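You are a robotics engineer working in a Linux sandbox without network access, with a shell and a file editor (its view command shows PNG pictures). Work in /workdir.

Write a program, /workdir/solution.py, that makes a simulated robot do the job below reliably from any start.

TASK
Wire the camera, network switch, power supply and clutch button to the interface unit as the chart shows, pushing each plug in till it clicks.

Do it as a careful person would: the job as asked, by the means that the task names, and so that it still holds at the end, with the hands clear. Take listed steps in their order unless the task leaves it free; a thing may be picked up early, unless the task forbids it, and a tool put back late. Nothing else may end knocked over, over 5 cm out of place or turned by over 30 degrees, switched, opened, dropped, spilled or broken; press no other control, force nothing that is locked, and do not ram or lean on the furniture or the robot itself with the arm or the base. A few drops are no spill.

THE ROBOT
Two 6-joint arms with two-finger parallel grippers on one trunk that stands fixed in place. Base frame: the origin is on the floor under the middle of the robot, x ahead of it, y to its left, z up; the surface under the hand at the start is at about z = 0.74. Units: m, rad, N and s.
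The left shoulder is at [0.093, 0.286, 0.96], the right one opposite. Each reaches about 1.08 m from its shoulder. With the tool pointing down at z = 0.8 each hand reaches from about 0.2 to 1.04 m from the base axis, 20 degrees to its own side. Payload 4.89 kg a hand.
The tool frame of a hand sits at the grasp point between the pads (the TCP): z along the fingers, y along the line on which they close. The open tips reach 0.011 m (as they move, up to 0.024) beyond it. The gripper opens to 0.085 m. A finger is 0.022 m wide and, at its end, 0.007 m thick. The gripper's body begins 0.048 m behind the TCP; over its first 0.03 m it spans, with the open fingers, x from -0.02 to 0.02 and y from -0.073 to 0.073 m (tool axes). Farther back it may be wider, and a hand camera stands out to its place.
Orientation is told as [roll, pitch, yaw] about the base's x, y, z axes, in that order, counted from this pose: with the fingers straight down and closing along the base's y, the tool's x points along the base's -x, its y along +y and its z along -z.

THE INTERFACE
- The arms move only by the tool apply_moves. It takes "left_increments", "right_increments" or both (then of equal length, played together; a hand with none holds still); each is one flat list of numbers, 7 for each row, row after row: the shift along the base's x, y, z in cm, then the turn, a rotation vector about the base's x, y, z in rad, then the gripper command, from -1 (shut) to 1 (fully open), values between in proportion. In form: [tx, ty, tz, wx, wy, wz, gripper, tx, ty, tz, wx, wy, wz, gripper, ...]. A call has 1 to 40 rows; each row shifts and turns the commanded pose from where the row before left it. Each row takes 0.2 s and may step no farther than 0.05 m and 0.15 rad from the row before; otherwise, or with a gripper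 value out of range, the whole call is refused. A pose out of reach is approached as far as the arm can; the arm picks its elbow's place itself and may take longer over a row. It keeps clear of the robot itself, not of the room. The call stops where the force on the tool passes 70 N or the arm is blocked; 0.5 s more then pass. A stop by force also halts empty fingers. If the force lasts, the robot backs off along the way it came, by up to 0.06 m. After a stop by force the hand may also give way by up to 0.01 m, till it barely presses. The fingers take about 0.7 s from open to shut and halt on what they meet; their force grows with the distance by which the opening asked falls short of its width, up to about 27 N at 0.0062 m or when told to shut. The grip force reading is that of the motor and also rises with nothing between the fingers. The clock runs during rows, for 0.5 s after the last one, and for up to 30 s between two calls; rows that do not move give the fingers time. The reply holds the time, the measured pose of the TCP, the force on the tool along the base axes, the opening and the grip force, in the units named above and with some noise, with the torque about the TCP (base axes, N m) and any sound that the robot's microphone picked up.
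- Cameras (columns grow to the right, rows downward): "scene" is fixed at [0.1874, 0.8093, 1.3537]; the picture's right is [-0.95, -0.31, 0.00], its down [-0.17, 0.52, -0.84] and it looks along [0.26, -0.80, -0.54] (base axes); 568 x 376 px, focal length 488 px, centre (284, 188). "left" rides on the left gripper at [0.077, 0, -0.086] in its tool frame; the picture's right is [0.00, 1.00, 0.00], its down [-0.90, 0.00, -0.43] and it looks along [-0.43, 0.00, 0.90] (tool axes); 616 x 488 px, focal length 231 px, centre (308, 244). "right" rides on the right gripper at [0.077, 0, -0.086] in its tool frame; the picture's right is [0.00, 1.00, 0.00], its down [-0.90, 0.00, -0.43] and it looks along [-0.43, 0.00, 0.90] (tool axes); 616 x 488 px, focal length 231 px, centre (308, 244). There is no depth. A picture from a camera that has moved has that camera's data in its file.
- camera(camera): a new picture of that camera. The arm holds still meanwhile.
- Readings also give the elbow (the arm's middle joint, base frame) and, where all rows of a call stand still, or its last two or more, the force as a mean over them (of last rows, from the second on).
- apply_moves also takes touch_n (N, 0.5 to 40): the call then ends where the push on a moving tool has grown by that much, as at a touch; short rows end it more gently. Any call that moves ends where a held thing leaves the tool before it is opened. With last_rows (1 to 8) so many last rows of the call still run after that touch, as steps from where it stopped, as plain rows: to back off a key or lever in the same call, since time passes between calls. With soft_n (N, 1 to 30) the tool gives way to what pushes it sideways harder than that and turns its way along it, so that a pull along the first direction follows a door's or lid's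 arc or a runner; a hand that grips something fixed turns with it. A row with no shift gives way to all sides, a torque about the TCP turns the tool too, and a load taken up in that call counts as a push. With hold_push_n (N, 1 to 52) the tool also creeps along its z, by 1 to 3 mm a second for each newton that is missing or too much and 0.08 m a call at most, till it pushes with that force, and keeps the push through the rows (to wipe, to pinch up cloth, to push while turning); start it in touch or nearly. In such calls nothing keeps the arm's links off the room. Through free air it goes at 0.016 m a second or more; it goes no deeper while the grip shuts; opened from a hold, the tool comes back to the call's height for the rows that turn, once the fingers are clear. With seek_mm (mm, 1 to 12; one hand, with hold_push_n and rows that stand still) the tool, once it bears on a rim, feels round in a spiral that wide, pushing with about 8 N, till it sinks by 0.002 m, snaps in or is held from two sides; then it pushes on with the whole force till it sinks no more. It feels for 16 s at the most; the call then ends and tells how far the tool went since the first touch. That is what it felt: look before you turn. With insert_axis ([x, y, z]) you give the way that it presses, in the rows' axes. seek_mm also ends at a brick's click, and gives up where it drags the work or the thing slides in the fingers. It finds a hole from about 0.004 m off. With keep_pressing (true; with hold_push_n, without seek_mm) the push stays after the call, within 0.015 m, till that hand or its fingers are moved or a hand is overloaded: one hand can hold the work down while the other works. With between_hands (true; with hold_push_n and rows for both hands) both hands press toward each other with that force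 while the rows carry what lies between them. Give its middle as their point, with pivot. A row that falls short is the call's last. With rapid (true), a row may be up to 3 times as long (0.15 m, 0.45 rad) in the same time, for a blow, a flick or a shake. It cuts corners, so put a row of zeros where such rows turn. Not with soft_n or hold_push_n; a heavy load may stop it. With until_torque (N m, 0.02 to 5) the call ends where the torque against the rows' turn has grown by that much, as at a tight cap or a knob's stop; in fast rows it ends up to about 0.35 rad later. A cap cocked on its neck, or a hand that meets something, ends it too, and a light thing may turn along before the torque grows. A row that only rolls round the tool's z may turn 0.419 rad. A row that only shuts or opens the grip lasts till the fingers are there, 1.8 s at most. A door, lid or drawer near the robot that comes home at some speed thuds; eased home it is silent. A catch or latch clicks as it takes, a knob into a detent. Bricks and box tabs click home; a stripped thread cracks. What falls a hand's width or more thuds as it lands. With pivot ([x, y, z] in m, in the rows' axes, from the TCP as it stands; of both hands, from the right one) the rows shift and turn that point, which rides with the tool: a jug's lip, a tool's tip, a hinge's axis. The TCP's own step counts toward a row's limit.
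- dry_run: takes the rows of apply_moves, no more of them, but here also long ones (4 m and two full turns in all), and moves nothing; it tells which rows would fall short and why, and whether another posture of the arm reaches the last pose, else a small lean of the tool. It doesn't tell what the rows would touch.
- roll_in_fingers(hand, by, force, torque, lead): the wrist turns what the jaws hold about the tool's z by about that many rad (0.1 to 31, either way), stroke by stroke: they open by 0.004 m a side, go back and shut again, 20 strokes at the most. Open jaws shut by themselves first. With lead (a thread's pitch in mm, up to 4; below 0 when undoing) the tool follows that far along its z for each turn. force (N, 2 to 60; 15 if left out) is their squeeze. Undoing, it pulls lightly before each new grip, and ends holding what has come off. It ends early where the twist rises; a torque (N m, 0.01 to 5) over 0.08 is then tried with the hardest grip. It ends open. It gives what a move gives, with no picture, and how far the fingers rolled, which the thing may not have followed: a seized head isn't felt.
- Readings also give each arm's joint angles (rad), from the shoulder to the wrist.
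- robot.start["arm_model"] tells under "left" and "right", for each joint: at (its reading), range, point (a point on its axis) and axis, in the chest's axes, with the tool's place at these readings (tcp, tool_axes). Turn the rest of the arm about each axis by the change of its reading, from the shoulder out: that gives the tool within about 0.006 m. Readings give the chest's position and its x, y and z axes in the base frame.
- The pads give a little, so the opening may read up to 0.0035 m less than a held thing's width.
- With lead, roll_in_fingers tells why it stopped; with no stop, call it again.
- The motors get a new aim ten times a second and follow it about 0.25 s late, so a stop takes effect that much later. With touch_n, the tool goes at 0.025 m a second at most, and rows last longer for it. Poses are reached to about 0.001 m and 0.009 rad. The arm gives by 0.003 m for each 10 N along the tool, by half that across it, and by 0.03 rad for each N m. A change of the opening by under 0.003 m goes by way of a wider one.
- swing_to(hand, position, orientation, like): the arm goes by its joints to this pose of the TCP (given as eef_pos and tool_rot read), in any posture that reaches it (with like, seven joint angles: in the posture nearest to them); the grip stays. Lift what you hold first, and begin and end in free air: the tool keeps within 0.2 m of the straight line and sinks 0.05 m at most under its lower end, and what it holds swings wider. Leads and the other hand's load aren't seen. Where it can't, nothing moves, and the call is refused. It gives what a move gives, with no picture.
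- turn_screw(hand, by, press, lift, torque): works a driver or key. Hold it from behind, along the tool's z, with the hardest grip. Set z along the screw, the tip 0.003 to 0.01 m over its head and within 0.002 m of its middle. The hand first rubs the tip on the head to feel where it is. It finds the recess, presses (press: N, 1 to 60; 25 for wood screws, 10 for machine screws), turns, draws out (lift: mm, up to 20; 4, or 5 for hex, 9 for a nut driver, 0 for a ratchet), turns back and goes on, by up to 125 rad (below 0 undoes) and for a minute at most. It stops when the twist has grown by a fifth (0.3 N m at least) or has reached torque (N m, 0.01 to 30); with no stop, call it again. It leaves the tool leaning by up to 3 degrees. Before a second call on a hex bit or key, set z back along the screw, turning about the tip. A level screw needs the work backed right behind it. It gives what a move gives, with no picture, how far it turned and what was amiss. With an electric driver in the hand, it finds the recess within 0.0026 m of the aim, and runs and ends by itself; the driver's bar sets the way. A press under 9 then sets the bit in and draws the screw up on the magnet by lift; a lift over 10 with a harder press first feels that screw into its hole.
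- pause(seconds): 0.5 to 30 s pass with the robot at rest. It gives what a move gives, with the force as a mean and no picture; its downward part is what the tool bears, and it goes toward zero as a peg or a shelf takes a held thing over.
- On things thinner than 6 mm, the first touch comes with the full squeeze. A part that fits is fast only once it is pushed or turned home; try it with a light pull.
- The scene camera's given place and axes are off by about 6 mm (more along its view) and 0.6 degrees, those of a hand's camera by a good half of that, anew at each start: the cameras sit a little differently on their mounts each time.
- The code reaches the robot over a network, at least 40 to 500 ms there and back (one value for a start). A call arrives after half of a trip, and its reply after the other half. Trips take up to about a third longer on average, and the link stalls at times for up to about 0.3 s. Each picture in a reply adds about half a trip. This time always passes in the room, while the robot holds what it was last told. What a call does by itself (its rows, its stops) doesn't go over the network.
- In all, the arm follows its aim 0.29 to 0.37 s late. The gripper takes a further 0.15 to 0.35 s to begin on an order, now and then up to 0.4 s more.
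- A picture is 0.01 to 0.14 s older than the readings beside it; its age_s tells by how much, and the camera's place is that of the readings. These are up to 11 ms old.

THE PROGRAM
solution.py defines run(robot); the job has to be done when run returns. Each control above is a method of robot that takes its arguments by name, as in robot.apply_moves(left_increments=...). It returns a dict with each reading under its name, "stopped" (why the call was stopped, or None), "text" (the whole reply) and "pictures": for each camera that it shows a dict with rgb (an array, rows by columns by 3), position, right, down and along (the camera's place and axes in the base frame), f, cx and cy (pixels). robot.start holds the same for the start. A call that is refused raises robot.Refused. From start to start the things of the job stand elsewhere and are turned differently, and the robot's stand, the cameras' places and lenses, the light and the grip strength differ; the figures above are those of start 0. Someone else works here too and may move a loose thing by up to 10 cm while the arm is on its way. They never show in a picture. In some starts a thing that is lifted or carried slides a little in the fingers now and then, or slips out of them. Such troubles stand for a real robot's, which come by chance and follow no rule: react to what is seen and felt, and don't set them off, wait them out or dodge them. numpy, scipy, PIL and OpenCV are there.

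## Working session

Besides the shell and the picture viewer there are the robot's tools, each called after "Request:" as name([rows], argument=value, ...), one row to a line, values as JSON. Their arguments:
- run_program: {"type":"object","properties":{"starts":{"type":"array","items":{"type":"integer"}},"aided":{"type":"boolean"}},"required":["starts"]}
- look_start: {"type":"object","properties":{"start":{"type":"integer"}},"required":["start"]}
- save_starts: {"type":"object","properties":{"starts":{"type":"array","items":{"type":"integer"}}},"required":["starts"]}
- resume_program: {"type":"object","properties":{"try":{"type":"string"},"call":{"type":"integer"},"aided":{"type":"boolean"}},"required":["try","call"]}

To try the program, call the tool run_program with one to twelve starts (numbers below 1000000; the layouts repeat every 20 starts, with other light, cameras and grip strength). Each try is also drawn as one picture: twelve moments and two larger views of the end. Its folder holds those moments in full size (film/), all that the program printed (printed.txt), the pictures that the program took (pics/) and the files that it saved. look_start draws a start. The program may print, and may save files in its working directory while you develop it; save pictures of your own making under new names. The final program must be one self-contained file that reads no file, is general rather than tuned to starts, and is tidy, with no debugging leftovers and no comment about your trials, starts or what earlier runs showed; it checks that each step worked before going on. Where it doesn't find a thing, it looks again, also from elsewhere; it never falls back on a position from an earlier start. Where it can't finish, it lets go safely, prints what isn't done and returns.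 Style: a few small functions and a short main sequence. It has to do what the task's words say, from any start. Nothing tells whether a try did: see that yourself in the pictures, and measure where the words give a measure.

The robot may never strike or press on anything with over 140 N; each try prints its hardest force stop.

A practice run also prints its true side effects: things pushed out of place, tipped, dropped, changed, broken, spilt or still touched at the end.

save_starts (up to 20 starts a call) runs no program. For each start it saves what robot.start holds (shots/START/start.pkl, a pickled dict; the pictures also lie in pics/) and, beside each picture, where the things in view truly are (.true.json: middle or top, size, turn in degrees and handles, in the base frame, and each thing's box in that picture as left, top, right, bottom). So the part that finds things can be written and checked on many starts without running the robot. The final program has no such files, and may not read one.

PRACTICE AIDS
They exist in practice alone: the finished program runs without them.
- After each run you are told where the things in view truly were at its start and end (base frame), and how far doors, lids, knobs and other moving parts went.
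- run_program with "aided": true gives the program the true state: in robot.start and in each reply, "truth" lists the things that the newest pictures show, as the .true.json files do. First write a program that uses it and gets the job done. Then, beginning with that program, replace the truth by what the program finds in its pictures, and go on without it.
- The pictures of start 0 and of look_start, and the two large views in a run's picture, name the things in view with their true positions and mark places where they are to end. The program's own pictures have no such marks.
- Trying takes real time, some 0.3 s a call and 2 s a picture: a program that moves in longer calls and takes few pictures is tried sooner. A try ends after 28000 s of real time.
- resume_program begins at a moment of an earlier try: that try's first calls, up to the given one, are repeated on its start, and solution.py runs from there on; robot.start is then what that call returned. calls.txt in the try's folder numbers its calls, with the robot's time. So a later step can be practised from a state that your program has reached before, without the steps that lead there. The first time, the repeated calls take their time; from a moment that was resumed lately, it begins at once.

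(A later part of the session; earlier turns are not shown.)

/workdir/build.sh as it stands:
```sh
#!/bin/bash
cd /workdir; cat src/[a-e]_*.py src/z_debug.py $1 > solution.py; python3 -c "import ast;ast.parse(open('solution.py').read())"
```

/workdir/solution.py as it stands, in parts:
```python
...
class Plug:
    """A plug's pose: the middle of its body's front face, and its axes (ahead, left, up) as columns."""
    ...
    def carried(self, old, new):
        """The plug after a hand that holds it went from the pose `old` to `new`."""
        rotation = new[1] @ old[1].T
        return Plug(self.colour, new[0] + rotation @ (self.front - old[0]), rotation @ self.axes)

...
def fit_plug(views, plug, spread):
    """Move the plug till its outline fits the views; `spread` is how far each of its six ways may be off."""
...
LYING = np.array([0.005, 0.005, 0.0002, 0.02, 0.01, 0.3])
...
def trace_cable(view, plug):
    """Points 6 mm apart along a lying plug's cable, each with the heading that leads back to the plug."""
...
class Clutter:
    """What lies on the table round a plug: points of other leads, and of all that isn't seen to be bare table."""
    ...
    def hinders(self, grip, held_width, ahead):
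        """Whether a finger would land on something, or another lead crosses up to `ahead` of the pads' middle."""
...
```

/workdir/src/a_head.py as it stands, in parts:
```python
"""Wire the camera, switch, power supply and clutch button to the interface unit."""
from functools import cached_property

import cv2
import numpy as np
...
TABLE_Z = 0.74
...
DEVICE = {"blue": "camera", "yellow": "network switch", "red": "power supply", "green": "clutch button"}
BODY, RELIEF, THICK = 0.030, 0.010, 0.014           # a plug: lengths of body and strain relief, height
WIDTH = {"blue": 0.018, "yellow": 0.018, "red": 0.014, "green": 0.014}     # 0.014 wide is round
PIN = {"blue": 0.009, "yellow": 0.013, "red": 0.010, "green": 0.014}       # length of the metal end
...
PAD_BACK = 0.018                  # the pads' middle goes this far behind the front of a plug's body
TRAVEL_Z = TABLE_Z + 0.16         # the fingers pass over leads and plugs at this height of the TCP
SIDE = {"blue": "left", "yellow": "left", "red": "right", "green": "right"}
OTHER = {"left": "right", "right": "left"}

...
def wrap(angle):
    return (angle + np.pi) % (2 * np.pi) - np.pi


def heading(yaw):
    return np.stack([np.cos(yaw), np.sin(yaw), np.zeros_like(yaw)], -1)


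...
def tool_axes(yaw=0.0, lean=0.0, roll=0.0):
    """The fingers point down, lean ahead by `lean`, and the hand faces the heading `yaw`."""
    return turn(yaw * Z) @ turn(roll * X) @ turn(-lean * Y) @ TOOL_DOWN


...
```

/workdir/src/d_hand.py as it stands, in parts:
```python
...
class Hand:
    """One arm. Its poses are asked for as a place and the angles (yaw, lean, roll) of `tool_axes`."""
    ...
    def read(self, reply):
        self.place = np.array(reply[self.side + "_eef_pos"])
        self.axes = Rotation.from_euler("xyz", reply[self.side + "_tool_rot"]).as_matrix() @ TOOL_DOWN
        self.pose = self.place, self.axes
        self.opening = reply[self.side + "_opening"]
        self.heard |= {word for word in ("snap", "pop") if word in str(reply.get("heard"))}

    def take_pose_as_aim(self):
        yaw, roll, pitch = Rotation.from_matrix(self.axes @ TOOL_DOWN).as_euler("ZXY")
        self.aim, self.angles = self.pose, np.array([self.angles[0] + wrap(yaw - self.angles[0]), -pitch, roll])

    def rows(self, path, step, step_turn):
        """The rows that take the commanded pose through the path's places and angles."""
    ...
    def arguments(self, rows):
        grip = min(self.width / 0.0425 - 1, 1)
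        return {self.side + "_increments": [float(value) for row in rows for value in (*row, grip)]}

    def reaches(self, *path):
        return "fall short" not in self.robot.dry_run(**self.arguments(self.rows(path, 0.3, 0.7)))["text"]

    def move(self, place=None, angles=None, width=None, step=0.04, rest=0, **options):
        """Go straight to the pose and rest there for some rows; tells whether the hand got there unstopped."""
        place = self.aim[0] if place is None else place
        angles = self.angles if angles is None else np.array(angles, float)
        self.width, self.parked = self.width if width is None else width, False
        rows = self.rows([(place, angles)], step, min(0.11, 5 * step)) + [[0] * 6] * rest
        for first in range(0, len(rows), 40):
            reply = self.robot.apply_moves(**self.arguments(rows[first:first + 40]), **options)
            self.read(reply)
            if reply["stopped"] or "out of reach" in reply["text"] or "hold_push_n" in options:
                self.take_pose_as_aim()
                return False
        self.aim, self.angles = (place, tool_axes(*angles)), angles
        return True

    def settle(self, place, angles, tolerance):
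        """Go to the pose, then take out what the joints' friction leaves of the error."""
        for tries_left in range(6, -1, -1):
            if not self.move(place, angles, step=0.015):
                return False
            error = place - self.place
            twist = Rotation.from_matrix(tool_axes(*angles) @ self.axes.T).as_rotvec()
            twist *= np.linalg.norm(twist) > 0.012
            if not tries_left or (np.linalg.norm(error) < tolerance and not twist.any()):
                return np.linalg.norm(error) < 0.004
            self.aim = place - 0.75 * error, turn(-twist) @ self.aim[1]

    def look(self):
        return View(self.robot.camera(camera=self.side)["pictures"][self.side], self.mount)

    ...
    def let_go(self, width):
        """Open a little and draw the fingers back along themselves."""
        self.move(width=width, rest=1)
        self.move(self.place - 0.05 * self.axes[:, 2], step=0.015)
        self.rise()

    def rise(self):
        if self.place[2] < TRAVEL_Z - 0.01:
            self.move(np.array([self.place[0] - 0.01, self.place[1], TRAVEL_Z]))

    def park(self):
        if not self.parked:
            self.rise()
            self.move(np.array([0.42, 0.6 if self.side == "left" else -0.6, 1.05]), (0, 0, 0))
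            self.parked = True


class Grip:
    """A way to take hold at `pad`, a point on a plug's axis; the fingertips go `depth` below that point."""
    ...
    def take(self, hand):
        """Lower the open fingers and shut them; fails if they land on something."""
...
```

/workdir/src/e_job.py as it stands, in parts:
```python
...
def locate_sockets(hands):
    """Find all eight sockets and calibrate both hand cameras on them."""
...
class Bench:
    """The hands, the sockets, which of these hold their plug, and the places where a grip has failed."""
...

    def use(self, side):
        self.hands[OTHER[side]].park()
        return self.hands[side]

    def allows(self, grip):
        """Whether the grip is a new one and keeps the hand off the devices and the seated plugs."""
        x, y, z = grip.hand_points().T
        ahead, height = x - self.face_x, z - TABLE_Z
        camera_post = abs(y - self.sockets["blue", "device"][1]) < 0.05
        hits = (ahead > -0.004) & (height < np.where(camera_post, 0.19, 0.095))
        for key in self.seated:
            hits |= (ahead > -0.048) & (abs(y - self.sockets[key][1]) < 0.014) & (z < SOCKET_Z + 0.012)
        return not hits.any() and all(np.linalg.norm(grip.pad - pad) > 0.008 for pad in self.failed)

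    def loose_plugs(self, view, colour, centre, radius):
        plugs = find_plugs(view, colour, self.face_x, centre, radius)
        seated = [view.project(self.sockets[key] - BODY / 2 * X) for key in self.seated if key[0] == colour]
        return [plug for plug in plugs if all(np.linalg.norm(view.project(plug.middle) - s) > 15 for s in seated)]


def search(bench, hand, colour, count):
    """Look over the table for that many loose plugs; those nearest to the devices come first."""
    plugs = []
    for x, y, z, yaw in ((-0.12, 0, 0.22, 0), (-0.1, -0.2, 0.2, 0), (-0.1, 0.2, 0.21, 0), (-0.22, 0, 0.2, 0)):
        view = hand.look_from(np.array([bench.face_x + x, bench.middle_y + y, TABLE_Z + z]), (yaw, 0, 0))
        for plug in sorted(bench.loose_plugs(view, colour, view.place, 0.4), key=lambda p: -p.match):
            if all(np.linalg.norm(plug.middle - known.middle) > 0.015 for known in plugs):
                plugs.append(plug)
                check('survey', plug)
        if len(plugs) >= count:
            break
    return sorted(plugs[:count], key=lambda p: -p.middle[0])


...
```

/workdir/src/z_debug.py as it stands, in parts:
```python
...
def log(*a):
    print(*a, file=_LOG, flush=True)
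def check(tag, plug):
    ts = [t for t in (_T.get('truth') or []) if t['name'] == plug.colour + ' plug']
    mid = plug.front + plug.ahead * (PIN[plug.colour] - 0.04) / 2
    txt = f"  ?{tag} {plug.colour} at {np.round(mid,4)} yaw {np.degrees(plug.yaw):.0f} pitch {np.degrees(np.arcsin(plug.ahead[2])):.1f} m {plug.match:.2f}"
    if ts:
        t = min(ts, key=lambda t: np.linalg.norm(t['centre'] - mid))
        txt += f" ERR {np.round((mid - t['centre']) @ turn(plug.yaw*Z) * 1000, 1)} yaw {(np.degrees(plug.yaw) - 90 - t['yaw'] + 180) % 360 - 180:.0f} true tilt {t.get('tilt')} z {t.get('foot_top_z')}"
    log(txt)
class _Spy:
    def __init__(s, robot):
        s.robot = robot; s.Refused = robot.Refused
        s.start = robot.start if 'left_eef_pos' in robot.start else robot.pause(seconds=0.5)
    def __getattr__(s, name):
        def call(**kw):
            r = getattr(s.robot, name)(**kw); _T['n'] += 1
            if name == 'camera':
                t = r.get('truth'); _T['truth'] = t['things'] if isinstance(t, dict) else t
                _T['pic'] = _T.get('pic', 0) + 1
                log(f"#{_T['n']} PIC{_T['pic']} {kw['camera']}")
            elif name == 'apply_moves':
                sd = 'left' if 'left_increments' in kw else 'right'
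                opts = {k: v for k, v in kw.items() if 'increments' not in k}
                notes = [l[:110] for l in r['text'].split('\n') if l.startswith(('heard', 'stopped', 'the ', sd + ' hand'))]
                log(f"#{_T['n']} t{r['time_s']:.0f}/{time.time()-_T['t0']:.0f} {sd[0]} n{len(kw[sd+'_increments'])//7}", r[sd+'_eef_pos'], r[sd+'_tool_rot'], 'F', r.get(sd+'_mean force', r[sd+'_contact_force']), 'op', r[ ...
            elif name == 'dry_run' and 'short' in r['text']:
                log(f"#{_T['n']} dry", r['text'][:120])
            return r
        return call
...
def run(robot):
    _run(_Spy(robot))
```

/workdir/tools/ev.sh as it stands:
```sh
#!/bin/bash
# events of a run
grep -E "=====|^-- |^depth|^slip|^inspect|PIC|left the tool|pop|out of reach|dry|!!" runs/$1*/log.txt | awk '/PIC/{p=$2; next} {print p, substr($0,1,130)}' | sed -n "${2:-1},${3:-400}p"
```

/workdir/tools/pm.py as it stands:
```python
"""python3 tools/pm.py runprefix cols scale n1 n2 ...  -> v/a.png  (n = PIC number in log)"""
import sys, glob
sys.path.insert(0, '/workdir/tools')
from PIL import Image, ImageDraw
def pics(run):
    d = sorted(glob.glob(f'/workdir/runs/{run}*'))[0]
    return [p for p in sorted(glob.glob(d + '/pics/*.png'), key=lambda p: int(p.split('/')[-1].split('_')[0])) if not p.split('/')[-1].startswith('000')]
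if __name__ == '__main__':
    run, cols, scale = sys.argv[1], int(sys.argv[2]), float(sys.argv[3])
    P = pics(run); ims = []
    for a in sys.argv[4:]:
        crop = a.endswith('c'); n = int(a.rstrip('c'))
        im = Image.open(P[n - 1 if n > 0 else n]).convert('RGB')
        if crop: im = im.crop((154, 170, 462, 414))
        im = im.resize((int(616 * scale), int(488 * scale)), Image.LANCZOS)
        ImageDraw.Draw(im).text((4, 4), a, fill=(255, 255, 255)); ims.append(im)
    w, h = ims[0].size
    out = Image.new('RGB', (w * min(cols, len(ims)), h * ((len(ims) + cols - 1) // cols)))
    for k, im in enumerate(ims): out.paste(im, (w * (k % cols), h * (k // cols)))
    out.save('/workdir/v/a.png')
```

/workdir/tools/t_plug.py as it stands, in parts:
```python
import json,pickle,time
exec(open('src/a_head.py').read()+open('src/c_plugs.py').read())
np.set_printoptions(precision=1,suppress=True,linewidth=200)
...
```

View /workdir/v/a.png

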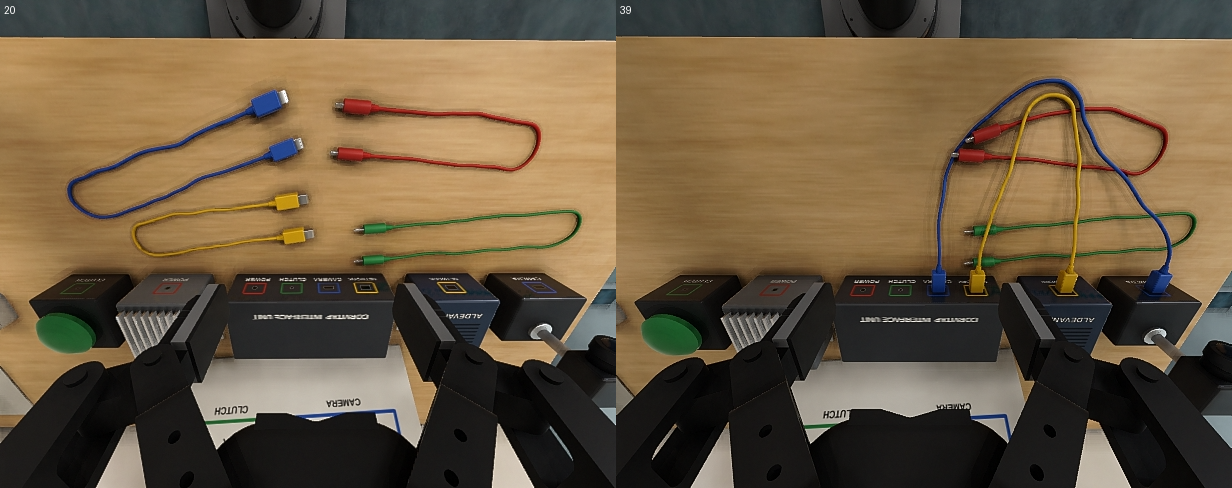

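```bash
cd /workdir && cp -r src src_v012 && python3 - <<'E'
import re
p='src/d_hand.py'; s=open(p).read()
old=s[s.index('    def move(self, place=None'):s.index('    def settle(')]
new='''    def follow(self, path, step=0.04, rest=0, **options):
        """Go through the poses and rest for some rows; tells whether the hand got to the end unstopped."""
        rows, self.parked = self.rows(path, step, min(0.11, 5 * step)) + [[0] * 6] * rest, False
        for first in range(0, len(rows), 40):
            reply = self.robot.apply_moves(**self.arguments(rows[first:first + 40]), **options)
            self.read(reply)
            if reply["stopped"] or "out of reach" in reply["text"] or "hold_push_n" in options:
                self.take_pose_as_aim()
                return False
        self.angles = np.array(path[-1][1], float)
        self.aim = path[-1][0], tool_axes(*self.angles)
        return True

    def move(self, place=None, angles=None, width=None, **options):
        self.width = self.width if width is None else width
        return self.follow([(self.aim[0] if place is None else place, self.angles if angles is None else angles)],
                           **options)

'''
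s=s.replace(old,new); open(p,'w').write(s)

p='src/a_head.py'; s=open(p).read()
s=s.replace('SIDE = {"blue": "left", "yellow": "left", "red": "right", "green": "right"}\n','')
s=s.replace('WOOD = ','LENGTH = {"blue": 0.64, "yellow": 0.515, "red": 0.515, "green": 0.64}      # of the whole lead\nWOOD = ',1)
open(p,'w').write(s)

p='src/e_job.py'; s=open(p).read()
old=s[s.index('    def use(self, side):'):s.index('    def allows(')]
new='''    def hands_for(self, y):
        """Both hands in turn, first the one that is better placed for work at y; the other waits aside."""
        busy_left = self.hands["right"].parked - self.hands["left"].parked
        for side in ("left", "right") if y + 0.07 * busy_left > 0 else ("right", "left"):
            self.hands[OTHER[side]].park()
            yield self.hands[side]

    def look_from(self, place, angles):
        return next(self.hands_for(place[1])).look_from(np.array(place), angles, 0.085)

'''
s=s.replace(old,new)
head=s[:s.index('def search(')]
rest='''def search(bench, colour, count):
    """Look over the table for that many loose plugs; those nearest to the devices come first."""
    plugs = []
    for x, y, z in ((-0.12, 0, 0.22), (-0.1, -0.2, 0.2), (-0.1, 0.2, 0.21), (-0.22, 0, 0.2)):
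        view = bench.look_from((bench.face_x + x, bench.middle_y + y, TABLE_Z + z), (0, 0, 0))
        for plug in sorted(bench.loose_plugs(view, colour, view.place, 0.4), key=lambda p: -p.match):
            if all(np.linalg.norm(plug.middle - known.middle) > 0.015 for known in plugs):
                plugs.append(plug)
                check('survey', plug)
        if len(plugs) >= count:
            break
    return sorted(plugs[:count], key=lambda p: -p.middle[0])


def look_down_on(bench, plug):
    """A view from straight above the plug, and the plug as it shows there, or None."""
    x, y, _ = plug.middle
    near_post = x > bench.face_x - 0.12 and y > bench.sockets["blue", "device"][1] - 0.13
    view = bench.look_from((x + 0.055, y, TABLE_Z + (0.22 if near_post else 0.14)), (0, -0.2, 0))
    plugs = bench.loose_plugs(view, plug.colour, plug.middle, 0.05)
    return view, min(plugs, key=lambda p: np.linalg.norm(p.middle - plug.middle), default=None)


def windings(yaw):
    """The wrist can come to a heading that is nearly backward by either way round."""
    return [yaw] if abs(yaw) < 2.2 else [yaw, yaw - np.copysign(2 * np.pi, yaw)]


# ---------------------------------------------------------------- freeing a plug

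def open_place(bench, clutter, plug, cable):
    """Where to draw the last point of this stretch of cable, so that the plug trails onto open table."""
    (start, yaw), length = cable[-1], 0.03 + 0.006 * (len(cable) - 1)
    moved = cKDTree([plug.tip, plug.front, plug.middle] + [point for point, _ in cable])
    things = np.concatenate([clutter.foreign, clutter.things[moved.query(clutter.things)[0] > 0.018]])
    ways, distances = (part.ravel() for part in np.meshgrid(np.linspace(-1.5, 1.5, 21), np.arange(0.05, 0.17, 0.01)))
    goals = start - heading(yaw + ways) * distances[:, None]
    yaws = np.arctan2(*(plug.middle - goals).T[1::-1])
    ends = goals + heading(yaws) * length
    room = np.min([cKDTree(things).query(ends + heading(yaws) * s)[0] for s in (-0.015, 0, 0.02)], 0)
    scores = (np.minimum(room, 0.035) - 0.05 * distances - 0.02 * np.maximum(abs(yaws) - 1.6, 0)
              - bench.off_table(ends, 0.08) - 10 * bench.off_table(goals, 0.06))
    return goals[scores.argmax()], yaws[scores.argmax()]


def cable_grips(bench, view, plug):
    """Free pinches on the cable, nearest to the plug first, each with the grip's pose at the end of the drag."""
    clutter, cable = Clutter(view, plug), trace_cable(view, plug)
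    for k, (point, yaw) in enumerate(cable):
        rolls = (0,) if k else (0, 0.3, -0.3, 0.5, -0.5)
        for roll, facing in product(rolls, sorted((wrap(yaw), wrap(yaw + np.pi)), key=abs)):
            grip = Grip(point, (facing, 0, roll), 0.016, depth=0.004)
            if bench.allows(grip) and not clutter.hinders(grip, 0.006, 0):
                goal, goal_yaw = open_place(bench, clutter, plug, cable[:k + 1])
                log('-- pinch', k, len(cable), grip.pad, grip.angles, '->', goal, goal_yaw)
                yield grip, Grip(goal, (facing + wrap(goal_yaw - yaw), 0, roll), 0.016, depth=0.001)


def drag_clear(bench, view, plug):
    """Pinch the cable and draw the plug onto open table; tells whether there was a way to try that."""
    ways = list(islice(cable_grips(bench, view, plug), 3))
    for hand in bench.hands_for(plug.middle[1]) if ways else ():
        for grip, end in ways:
            if hand.reaches(grip.above, grip.pose, end.pose):
                log('-- drag', hand.side, grip.pad)
                hand.move(*grip.above, grip.width)
                if grip.take(hand) and hand.opening > 0.0005:
                    hand.move(hand.place + 0.018 * Z, step=0.01)
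                    hand.move(end.place + 0.016 * Z, end.angles, step=0.005, touch_n=6)
                    hand.move(np.array([*hand.place[:2], end.place[2]]), step=0.005, touch_n=3)
                bench.failed.append(grip.pad)
                hand.let_go(grip.width)
                return True
    return False


# ---------------------------------------------------------------- plugging in

HELD = np.array([0.002, 0.0005, 0.002, 0.01, 0.15, 0.02])


def body_grip(plug, lean, yaw=0.0):
    """The grip on a plug's body; of the wrist's windings it takes the one nearest to `yaw`."""
    angles = yaw + wrap(plug.yaw - yaw), lean, 0
    return Grip(plug.front - plug.ahead * PAD_BACK, angles, WIDTH[plug.colour] + 0.011)


def choose_grip(bench, view, plug, key):
    """A hand and a grip on the plug's body that is free, within reach and fit for this socket, or None."""
    clutter, socket = Clutter(view, plug), Plug(plug.colour, bench.sockets[key], np.eye(3))
    leans = (0.3, 0.45) if key == ("blue", "device") else (0.1, 0.3, 0.45)
    grips = [grip for yaw, lean in product(windings(plug.yaw), leans) for grip in [body_grip(plug, lean, yaw)]
             if bench.allows(grip) and not clutter.hinders(grip, WIDTH[plug.colour], PAD_BACK + PIN[plug.colour])]
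    for hand in bench.hands_for((plug.middle[1] + socket.front[1]) / 2) if grips else ():
        for grip in grips:
            seat = body_grip(socket, grip.angles[1])
            if hand.reaches(grip.above, grip.pose, grip.above, seat.above, seat.pose):
                return hand, grip
    return None


def pick(bench, hand, plug, grip):
    """Take the plug; gives it as it sits in the tool's frame, or None."""
    hand.move(*grip.above, grip.width)
    seen = fit_plug([hand.look_from(grip.place + 0.05 * Z, grip.angles)], plug, LYING)
    check('close', seen)
    if seen.match < 0.6 or np.linalg.norm(seen.middle - plug.middle) > 0.005:
        return None
    yaw, lean, _ = grip.angles
    grip = body_grip(seen, lean, yaw)
    if not grip.take(hand) or abs(hand.opening - WIDTH[plug.colour]) > 0.002:
        bench.failed.append(grip.pad)
        hand.let_go(grip.width)
        return None
    axes = hand.axes @ tool_axes(0, lean, 0).T
    held = Plug(plug.colour, seen.front - axes[:, 1] * ((seen.front - hand.place) @ axes[:, 1]), axes)
    return held.carried(hand.pose, (np.zeros(3), np.eye(3)))


def carry(hand, goal, angles, height):
    """Lift the plug, and take it at this height over the table to above the goal."""
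    start, end = (np.array([*place[:2], TABLE_Z + height]) for place in (hand.place, goal))
    return (hand.move(hand.place + 0.03 * Z, step=0.01)
            and hand.follow([(start + 0.25 * (end - start), hand.angles), (end, angles)], step=0.025))


def lift_and_lay(bench, hand, key, goal, angles):
    """Lift a lead out from under the others till it hangs free, and lay it down before its own sockets."""
    colour, end = key
    top = TABLE_Z + LENGTH[colour] + 0.02
    far_y = bench.sockets[colour, "unit" if end == "device" else "device"][1]
    hanging = (0, 0.9, 0)
    x, y, _ = hand.place
    hand.move(hand.place + 0.03 * Z, step=0.01)
    hand.move(np.array([x, y, TABLE_Z + 0.2]), step=0.02, touch_n=6)
    snap()
    hand.move(np.array([bench.face_x - 0.08, y, TABLE_Z + 0.35]), hanging, step=0.02, touch_n=6)
    snap()
    hand.move(np.array([bench.face_x - 0.08, y, top]), hanging, step=0.02, touch_n=6)
    snap()
    hand.move(np.array([bench.face_x - 0.08, far_y, top]), step=0.015)
    snap()
    hand.move(np.array([bench.face_x - 0.08, far_y, top - 0.1]), step=0.015)
    snap()
    hand.move(np.array([bench.face_x - 0.19, far_y, top - 0.22]), step=0.015)
    snap()
    hand.move(np.array([bench.face_x - 0.19, goal[1], TABLE_Z + 0.17]), angles, step=0.015)
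    snap()
    return hand.move(np.array([*goal[:2], TABLE_Z + 0.1]), step=0.015)


def as_held(hand, held):
    """The plug in the tool's frame as the camera shows it, or None if it has slid too far."""
    expected = held.carried((np.zeros(3), np.eye(3)), hand.pose)
    seen = fit_plug([hand.look()], expected, HELD)
    check('carried', expected)
    check('fit', seen)
    slip = np.linalg.norm(seen.tip - expected.tip)
    log('slip', slip, (seen.tip - expected.tip), np.arcsin(seen.ahead[2]))
    if seen.match < 0.7 or slip > 0.009 or seen.ahead @ expected.ahead < np.cos(0.2):
        return None
    return held if slip < 0.0045 else seen.carried(hand.pose, (np.zeros(3), np.eye(3)))


def push_home(hand, touch, colour):
    """Push on from `touch`, where the plug's tip meets the socket; feel for the hole if it bears on the rim."""
    hand.heard.discard("snap")
    hand.move(touch + 0.006 * X, step=0.002, touch_n=6)
    if hand.place[0] - touch[0] > 0.003 and "snap" not in hand.heard:
        hand.move(touch + (PIN[colour] + 0.009) * X, step=0.002, touch_n=17)
    if "snap" not in hand.heard:
        hand.move(rest=3, hold_push_n=18, seek_mm=5, insert_axis=[1, 0, 0])
    log('depth', hand.place - touch, hand.heard)
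    return "snap" in hand.heard


def insert(hand, held, socket, angles):
    """Come down before the socket, check how the plug sits and push it in; tells whether it clicked."""
    touch = socket - tool_axes(*angles) @ held.tip
    if not hand.move(touch - 0.04 * X + 0.01 * Z, angles, step=0.02) or hand.opening < THICK - 0.003:
        return False
    held = as_held(hand, held)
    if held is None:
        return False
    touch = socket - tool_axes(*angles) @ held.tip
    return hand.settle(touch - 0.005 * X, angles, 0.0008) and push_home(hand, touch, held.colour)


def put_back(hand, grip):
    """Lay the plug down at the grip's place, if it is still in the fingers."""
    hand.move(hand.place - 0.03 * X * (hand.place[2] < TRAVEL_Z), step=0.01)
    hand.rise()
    if hand.opening > 0.002:
        hand.move(*grip.above, step=0.025)
        hand.move(grip.place + 0.03 * Z, step=0.025)
        hand.move(grip.place + 0.002 * Z, step=0.004, touch_n=4)
    hand.let_go(grip.width)


def plug_in(bench, hand, plug, grip, key):
    socket, angles = bench.sockets[key], (0, grip.angles[1], 0)
    first_end = all(colour != plug.colour for colour, _ in bench.seated)
    buried = first_end and plug.colour in ("red", "green") and plug.middle[1] > bench.middle_y - 0.05
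    held = pick(bench, hand, plug, grip)
    if held is None:
        return hand.rise()
    before = socket - tool_axes(*angles) @ held.tip - 0.06 * X
    if buried:
        arrived = lift_and_lay(bench, hand, key, before, angles)
        grip = body_grip(Plug(plug.colour, np.array([socket[0] - 0.08, socket[1], plug.front[2]]), np.eye(3)), angles[1])
    else:
        arrived = carry(hand, before, angles, 0.1 if first_end else 0.2)
    if arrived and insert(hand, held, socket, angles):
        bench.seated.add(key)
        hand.let_go(grip.width)
    else:
        put_back(hand, grip)


def work_on(bench, colour, ends):
    """Plug in one loose end of the lead, or else draw one clear."""
    blocked = []
    for plug, end in zip(search(bench, colour, len(ends)), ends):
        view, plug = look_down_on(bench, plug)
        if plug is None:
            continue
        check('above', plug)
        choice = choose_grip(bench, view, plug, (colour, end))
        log('=====', colour, end, 'BLOCKED' if choice is None else (choice[0].side, choice[1].angles))
        if choice is not None:
            return plug_in(bench, choice[0], plug, choice[1], (colour, end))
        if colour in ("blue", "yellow") and drag_clear(bench, view, plug):
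            return
        blocked.append((view, plug))
    any(drag_clear(bench, view, plug) for view, plug in blocked)


def wire(bench, colour):
    for _ in range(ATTEMPTS):
        ends = [end for end in ("unit", "device") if (colour, end) not in bench.seated]
        if not ends:
            return
        state(bench)
        work_on(bench, colour, ends)


def inspect(bench):
    """Look at each plug that has clicked in, and strike off those that have come out again."""
    for key in sorted(bench.seated, key=lambda key: bench.sockets[key][1]):
        socket = bench.sockets[key]
        hand = next(bench.hands_for(socket[1]))
        if hand.parked:
            hand.move(socket + [-0.1, 0, 0.16], (0, 0, 0), 0.06)
        view = hand.look_from(socket + [-0.06, 0, 0.085], (0, 0.1, 0), 0.06)
        seen = fit_plug([view], Plug(key[0], socket, np.eye(3)), np.array([0.004, 0.001, 0.0003, 0.01, 0.01, 0.03]))
        log('inspect', key, round(seen.match, 2), (seen.front - socket) * 1000)
        check('seat', seen)
        if seen.match < 0.6:
            bench.seated.remove(key)


ATTEMPTS = 5


def run(robot):
    hands = {side: Hand(robot, side) for side in ("left", "right")}
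    bench = Bench(hands, locate_sockets(hands))
    for _ in range(1):
        for colour in DEVICE:
            wire(bench, colour)
        # inspect(bench)
        if len(bench.seated) == len(bench.sockets):
            break
    for hand in hands.values():
        hand.park()
    print("Not plugged:", set(bench.sockets) - bench.seated)
'''
head=head.replace('''    def loose_plugs(''','''    def off_table(self, points, clear):
        """How far the points lie outside the safe part of the table, which ends `clear` before the devices."""
        x, y = points[:, 0] - self.face_x, points[:, 1] - self.middle_y
        return np.max([x + clear, -0.23 - x, abs(y) - 0.36, 0 * x], 0)

    def loose_plugs(''')
open(p,'w').write(head+rest)
p='src/a_head.py'; s=open(p).read()
s=s.replace('from functools import cached_property\n','from functools import cached_property\nfrom itertools import islice, product\n'); open(p,'w').write(s)
p='src/z_debug.py'; s=open(p).read()
s=s.replace('class _Spy:','''def state(bench):
    log('STATE', _T['n'], repr(dict(sockets={k: v.round(5).tolist() for k, v in bench.sockets.items()}, mounts={k: h.mount.round(5).tolist() for k, h in bench.hands.items()}, seated=bench.seated, parked={k: h.parked for k, h in bench.hands.items()})))
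def snap():
    _T['robot'].camera(camera='scene')
def restore(robot, st):
    hands = {side: Hand(robot, side) for side in ("left", "right")}
    for k, h in hands.items():
        h.mount = np.array(st['mounts'][k]); h.parked = st['parked'][k]
    bench = Bench(hands, {k: np.array(v) for k, v in st['sockets'].items()}); bench.seated = set(st['seated'])
    return bench
class _Spy:''')
s=s.replace("    _run(_Spy(robot))","    _T['robot'] = _Spy(robot)\n    _run(_T['robot'])")
open(p,'w').write(s)
E
mkdir -p exp; cat > exp/r0.py <<'E'
ST = dict(sockets={(c, e): [0.5652, y, 0.7802] for (c, e), y in {('red','unit'):.0223,('green','unit'):.0742,('blue','unit'):.1261,('yellow','unit'):.1782,('red','device'):-.0997,('green','device'):-.2246,('yellow','device'):.3003,('blue','device'):.4254}.items()},
  mounts=dict(left=[-.0021,-.0007,.0021,-.0031,.0046,.0026], right=[.0034,.0016,.0019,.0062,-.0002,.0012]), seated={(c,e) for c in ('blue','yellow') for e in ('unit','device')}, parked=dict(left=True,right=True))
def _run(robot):
    bench = restore(robot, ST)
    for c in ('red', 'green'):
        wire(bench, c)
    for h in bench.hands.values(): h.park()
    print(set(bench.sockets) - bench.seated)
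E
./build.sh exp/r0.py; grep -n "Hand(" solution.py | head
```

```text
856:    hands = {side: Hand(robot, side) for side in ("left", "right")}
888:    hands = {side: Hand(robot, side) for side in ("left", "right")}
```

Request:
resume_program(try="012_start0", call=169, aided=true)

```text
start 0: the program ran to its end; ended at 674 s after 168 calls; force stops 0; side effects: none; picture: runs/013_start0/film.png
truly, at the start (base frame, m): blue lead middle [0.416, -0.094, 0.743]; blue plug middle [0.387, 0.067, 0.747], turned 19.0 degrees; blue plug middle [0.339, 0.05, 0.747], turned 19.0 degrees; yellow lead middle [0.495, -0.057, 0.743]; yellow plug middle [0.499, 0.079, 0.747], turned 9.0 degrees; yellow plug middle [0.449, 0.071, 0.747], turned 9.0 degrees; red lead middle [0.376, 0.281, 0.743]; red plug middle [0.391, 0.148, 0.747], turned 176.0 degrees; red plug middle [0.341, 0.151, 0.747], turned 176.0 degrees; green lead middle [0.5, 0.353, 0.743]; green plug middle [0.539, 0.192, 0.747], turned -175.0 degrees; green plug middle [0.489, 0.187, 0.747], turned -175.0 degrees
truly, at the end (base frame, m): blue lead middle [0.409, 0.268, 0.754]; blue plug middle [0.549, 0.126, 0.78], turned -90.0 degrees; blue plug middle [0.549, 0.424, 0.78], turned -88.0 degrees; yellow lead middle [0.405, 0.225, 0.752]; yellow plug middle [0.486, 0.075, 0.747], turned -127.0 degrees; yellow plug middle [0.551, 0.3, 0.78], turned -89.0 degrees; red lead middle [0.442, -0.038, 0.749]; red plug middle [0.55, 0.022, 0.78], turned -90.0 degrees; red plug middle [0.58, -0.026, 0.747], turned -76.0 degrees; green lead middle [0.407, -0.079, 0.754]; green plug middle [0.552, 0.074, 0.78], turned -90.0 degrees; green plug middle [0.552, -0.225, 0.78], turned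 -90.0 degrees; toothed slide middle [0.375, -0.651, 0.76], turned -90.0 degrees; new pinion middle [0.4, -0.55, 0.751], turned -90.0 degrees; thumb nut middle [0.53, -0.54, 0.747], turned -90.0 degrees; thumb nut middle [0.53, -0.48, 0.747], turned -90.0 degrees
{('red', 'device')}
```

```bash
cd /workdir && tools/ev.sh 013 ; grep -E "pop|stopped" runs/013*/log.txt | cut -c1-220; grep -n "PIC.* scene" runs/013*/log.txt | tr '\n' ' '; ls runs/013*/pics | head -5
```

```text
PIC2 ===== red unit BLOCKED
PIC3 ===== red device BLOCKED
PIC3 -- pinch 0 40 [0.3944 0.1901 0.743 ] [1.5148 0.     0.    ] -> [0.4554 0.2693 0.743 ] -2.0917969893719963
PIC3 -- pinch 0 40 [0.3944 0.1901 0.743 ] [-1.6267  0.      0.    ] -> [0.4554 0.2693 0.743 ] -2.0917969893719963
PIC3 -- pinch 0 40 [0.3944 0.1901 0.743 ] [1.5148 0.     0.3   ] -> [0.4554 0.2693 0.743 ] -2.0917969893719963
PIC3 -- drag left [0.3944 0.1901 0.743 ]
PIC5 ===== red unit ('left', array([-1.5518,  0.1   ,  0.    ]))
PIC14 slip 0.0021923818886066568 [ 0.0019  0.0005 -0.0009] -0.009512682214296277
PIC14 depth [ 0.0094 -0.0003  0.0001] {'snap'}
PIC28 ===== green unit BLOCKED
PIC29 ===== green device ('left', array([-1.4868,  0.3   ,  0.    ]))
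PIC38 slip 0.0074752707881285225 [0.0005 0.0007 0.0074] 0.1607016528527381
PIC38 depth [ 0.0147 -0.0005  0.0071] {'snap'}
PIC40 ===== green unit BLOCKED
PIC40 -- pinch 0 34 [0.4407 0.0714 0.743 ] [1.0272 0.     0.    ] -> [0.3607 0.0732 0.743 ] 0.24479847289614198
PIC40 -- pinch 0 34 [0.4407 0.0714 0.743 ] [-2.1144  0.      0.    ] -> [0.3607 0.0732 0.743 ] 0.24479847289614198
PIC40 -- pinch 0 34 [0.4407 0.0714 0.743 ] [1.0272 0.     0.3   ] -> [0.3607 0.0732 0.743 ] 0.24479847289614198
PIC40 -- drag left [0.4407 0.0714 0.743 ]
PIC42 ===== green unit ('left', array([0.6272, 0.1   , 0.    ]))
PIC44 slip 0.0008346499971877537 [0.0003 0.0006 0.0005] -0.0034862058514842672
PIC44 depth [ 0.0143  0.     -0.0003] {'snap'}
#12 t327/332 l n6 [0.3964, 0.1905, 0.7642] [0.003, 0.007, 1.517] F [0.7, -0.5, 0.3] op 0.0162 {'touch_n': 4} stopped in row 6 (left hand): the force on the tool changed by as much as was asked; the commanded pose now li
#53 t411/498 l n7 [0.5449, 0.022, 0.8005] [0.003, -0.087, -0.003] F [-3.5, -0.9, -0.3] op 0.0141 {'touch_n': 17} heard: snap stopped in row 7 (left hand): the force on the tool changed by as much as was asked; the comman
#125 t583/753 l n6 [0.5278, -0.2249, 0.7925] [0.0, -0.295, -0.007] F [-0.7, -0.3, -0.4] op 0.0137 {'touch_n': 6} stopped in row 6 (left hand): the force on the tool changed by as much as was asked; the commanded pose now
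#126 t597/781 l n4 [0.5426, -0.2258, 0.7997] [0.024, -0.265, 0.002] F [-7.67, 0.4, 0.03] op 0.0137 {'hold_push_n': 18, 'seek_mm': 5, 'insert_axis': [1, 0, 0]} the left tool went since the first touch: [0.0144, -0.0003, 0
#138 t619/803 l n6 [0.4408, 0.073, 0.7642] [0.0, -0.002, 1.026] F [-0.2, -0.6, 1.1] op 0.016 {'touch_n': 4} stopped in row 6 (left hand): the force on the tool changed by as much as was asked; the commanded pose now li
#164 t666/873 l n9 [0.5455, 0.0742, 0.7982] [0.002, -0.098, -0.005] F [-5.4, 0.0, 2.6] op 0.0134 {'touch_n': 17} heard: snap stopped in row 9 (left hand): the force on the tool changed by as much as was asked; the comman
49:#34 PIC7 scene 51:#36 PIC8 scene 53:#38 PIC9 scene 55:#40 PIC10 scene 57:#42 PIC11 scene 59:#44 PIC12 scene 61:#46 PIC13 scene 132:#103 PIC31 scene 134:#105 PIC32 scene 136:#107 PIC33 scene 138:#109 PIC34 scene 140:#111 PIC35 scene 142:#113 PIC36 scene 144:#115 PIC37 scene 203_left.json
203_left.png
206_left.json
206_left.png
208_left.json
```

```bash
cd /workdir && python3 tools/pm.py 013 3 0.8 7 8 9 10 11 12 13 15 27
```

```text
(no output)
```

View /workdir/v/a.png

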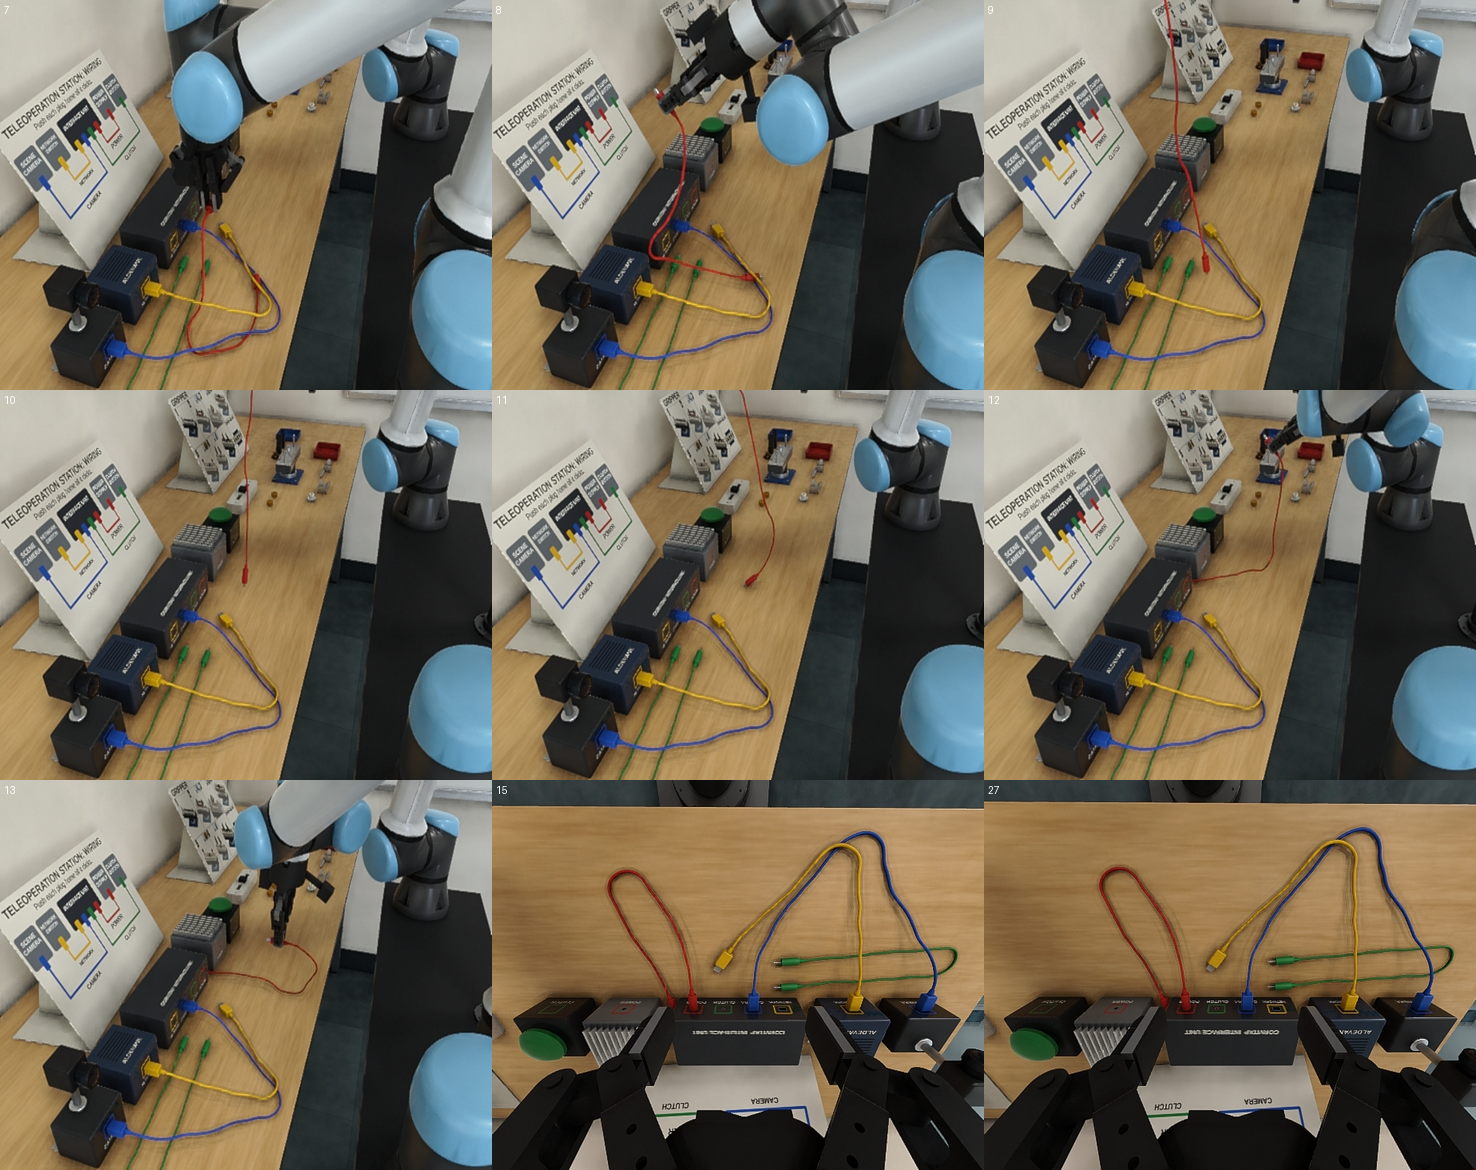

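```bash
cd /workdir && python3 tools/pm.py 013 3 0.8 1 2 3 4 5 6; sed -n 1,48p runs/013*/log.txt | cut -c1-200 | grep -v STATE
```

```text
#1 t308/312 l n15 [0.4436, 0.0984, 0.9601] [0.009, 0.007, 0.004] F [0.4, -1.13, -0.11] op 0.0851 
#2 PIC1 left
  ?survey red at [0.3675 0.1782 0.747 ] yaw -72 pitch 0.0 m 0.94 ERR [-0.1  0.6 -0. ] yaw -0 true tilt 90 z [0.739, 0.755]
  ?survey red at [0.3926 0.1604 0.747 ] yaw -93 pitch -0.0 m 0.93 ERR [-0.4  0.6  0. ] yaw -0 true tilt 90 z [0.74, 0.754]
#3 t313/319 l n5 [0.4481, 0.1587, 0.8798] [0.003, 0.206, 0.003] F [0.31, 0.27, -0.69] op 0.0851 
#4 PIC2 left
  ?above red at [0.3927 0.1601 0.747 ] yaw -93 pitch -0.0 m 0.93 ERR [-0.2  0.7  0. ] yaw -0 true tilt 90 z [0.74, 0.754]
===== red unit BLOCKED
#5 t315/322 l n3 [0.4232, 0.1764, 0.8786] [0.003, 0.206, 0.003] F [-0.26, 0.18, -0.04] op 0.0851 
#6 PIC3 left
  ?above red at [0.3677 0.1779 0.747 ] yaw -72 pitch 0.0 m 0.94 ERR [ 0.3  0.6 -0. ] yaw 0 true tilt 90 z [0.739, 0.755]
===== red device BLOCKED
-- pinch 0 40 [0.3944 0.1901 0.743 ] [1.5148 0.     0.    ] -> [0.4554 0.2693 0.743 ] -2.0917969893719963
-- pinch 0 40 [0.3944 0.1901 0.743 ] [-1.6267  0.      0.    ] -> [0.4554 0.2693 0.743 ] -2.0917969893719963
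-- pinch 0 40 [0.3944 0.1901 0.743 ] [1.5148 0.     0.3   ] -> [0.4554 0.2693 0.743 ] -2.0917969893719963
-- drag left [0.3944 0.1901 0.743 ]
#8 t321/328 l n16 [0.3933, 0.1877, 0.9007] [0.003, 0.007, 1.517] F [-0.3, 0.7, 0.1] op 0.0162 
#9 t323/329 l n8 [0.3916, 0.1883, 0.7865] [0.003, 0.007, 1.517] F [0.1, -0.1, 0.6] op 0.0162 
#10 t324/330 l n1 [0.3935, 0.1888, 0.7855] [0.003, 0.009, 1.517] F [-1.0, -0.2, 0.0] op 0.0162 
#11 t325/330 l n1 [0.395, 0.1904, 0.7845] [0.003, 0.009, 1.517] F [-0.5, 0.2, 0.3] op 0.0162 
#12 t327/332 l n6 [0.3964, 0.1905, 0.7642] [0.003, 0.007, 1.517] F [0.7, -0.5, 0.3] op 0.0162 {'touch_n': 4} stopped in row 6 (left hand): the force on the tool changed by as much as was asked; the co
#13 t329/334 l n2 [0.3964, 0.1905, 0.7642] [0.003, 0.007, 1.517] F [-0.34, 0.05, 0.09] op 0.0072 
#14 t330/336 l n2 [0.396, 0.1913, 0.7819] [0.003, 0.007, 1.517] F [0.6, 0.2, -0.7] op 0.0072 
#15 t335/348 l n20 [0.4539, 0.2685, 0.7812] [0.002, 0.003, 1.053] F [-0.5, -0.7, -0.3] op 0.0072 {'touch_n': 6}
#16 t336/352 l n4 [0.4524, 0.2669, 0.7644] [0.002, 0.003, 1.053] F [-0.6, 0.1, 0.4] op 0.0072 {'touch_n': 3}
#17 t338/355 l n2 [0.4523, 0.2669, 0.7644] [0.001, 0.003, 1.044] F [0.03, -0.02, 0.03] op 0.0161 
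#18 t339/358 l n4 [0.4495, 0.2652, 0.8139] [0.0, 0.002, 1.044] F [-0.5, 0.2, -0.9] op 0.0161 
#19 t341/359 l n3 [0.4349, 0.263, 0.8986] [0.0, 0.002, 1.045] F [-0.6, -0.9, -0.3] op 0.0161 
#20 t344/361 l n12 [0.4441, 0.0975, 0.9582] [0.005, 0.004, 0.0] F [-0.26, -0.33, 0.0] op 0.0856 
#21 PIC4 left
  ?survey red at [0.371  0.1875 0.747 ] yaw -78 pitch -0.0 m 0.94 ERR [-0.5  0.1 -0. ] yaw -0 true tilt 90 z [0.739, 0.755]
  ?survey red at [0.449 0.234 0.747] yaw -89 pitch 0.0 m 0.93 ERR [-1. -0. -0.] yaw -0 true tilt 90 z [0.74, 0.754]
#22 t349/368 l n7 [0.5038, 0.2327, 0.8779] [0.0, 0.202, -0.002] F [0.3, 0.85, -0.07] op 0.0856 
#23 PIC5 left
  ?above red at [0.4491 0.2332 0.747 ] yaw -89 pitch -0.0 m 0.94 ERR [-0.2  0.1  0. ] yaw 0 true tilt 90 z [0.74, 0.754]
===== red unit ('left', array([-1.5518,  0.1   ,  0.    ]))
#25 t354/372 l n17 [0.4473, 0.236, 0.8997] [0.0, -0.099, -1.55] F [-0.7, 0.8, -0.5] op 0.0258 
#26 t356/373 l n5 [0.4493, 0.2374, 0.8131] [0.0, -0.098, -1.55] F [0.55, -0.22, -0.32] op 0.0258 
#27 PIC6 left
  ?close red at [0.4495 0.2336 0.747 ] yaw -89 pitch -0.0 m 0.95 ERR [-0.6  0.5 -0. ] yaw -0 true tilt 90 z [0.74, 0.754]
#28 t357/375 l n2 [0.4498, 0.2355, 0.7854] [0.0, -0.098, -1.559] F [0.0, 0.1, -0.9] op 0.0258 
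#29 t358/376 l n1 [0.4489, 0.2382, 0.7871] [0.0, -0.099, -1.557] F [0.6, -0.5, 0.6] op 0.0258 
#30 t360/377 l n6 [0.4473, 0.2383, 0.7672] [0.0, -0.098, -1.559] F [0.8, 0.9, -0.2] op 0.0258 {'touch_n': 4}
#31 t362/379 l n2 [0.4473, 0.2383, 0.7672] [0.0, -0.098, -1.559] F [0.08, -0.25, -0.02] op 0.0141 
#32 t364/382 l n4 [0.445, 0.2379, 0.7981] [0.0, -0.098, -1.559] F [0.9, -1.5, 0.6] op 0.0141 
#33 t370/401 l n8 [0.4461, 0.2373, 0.9401] [0.0, -0.099, -1.559] F [0.0, -1.1, 0.4] op 0.0141 {'touch_n': 6}
```

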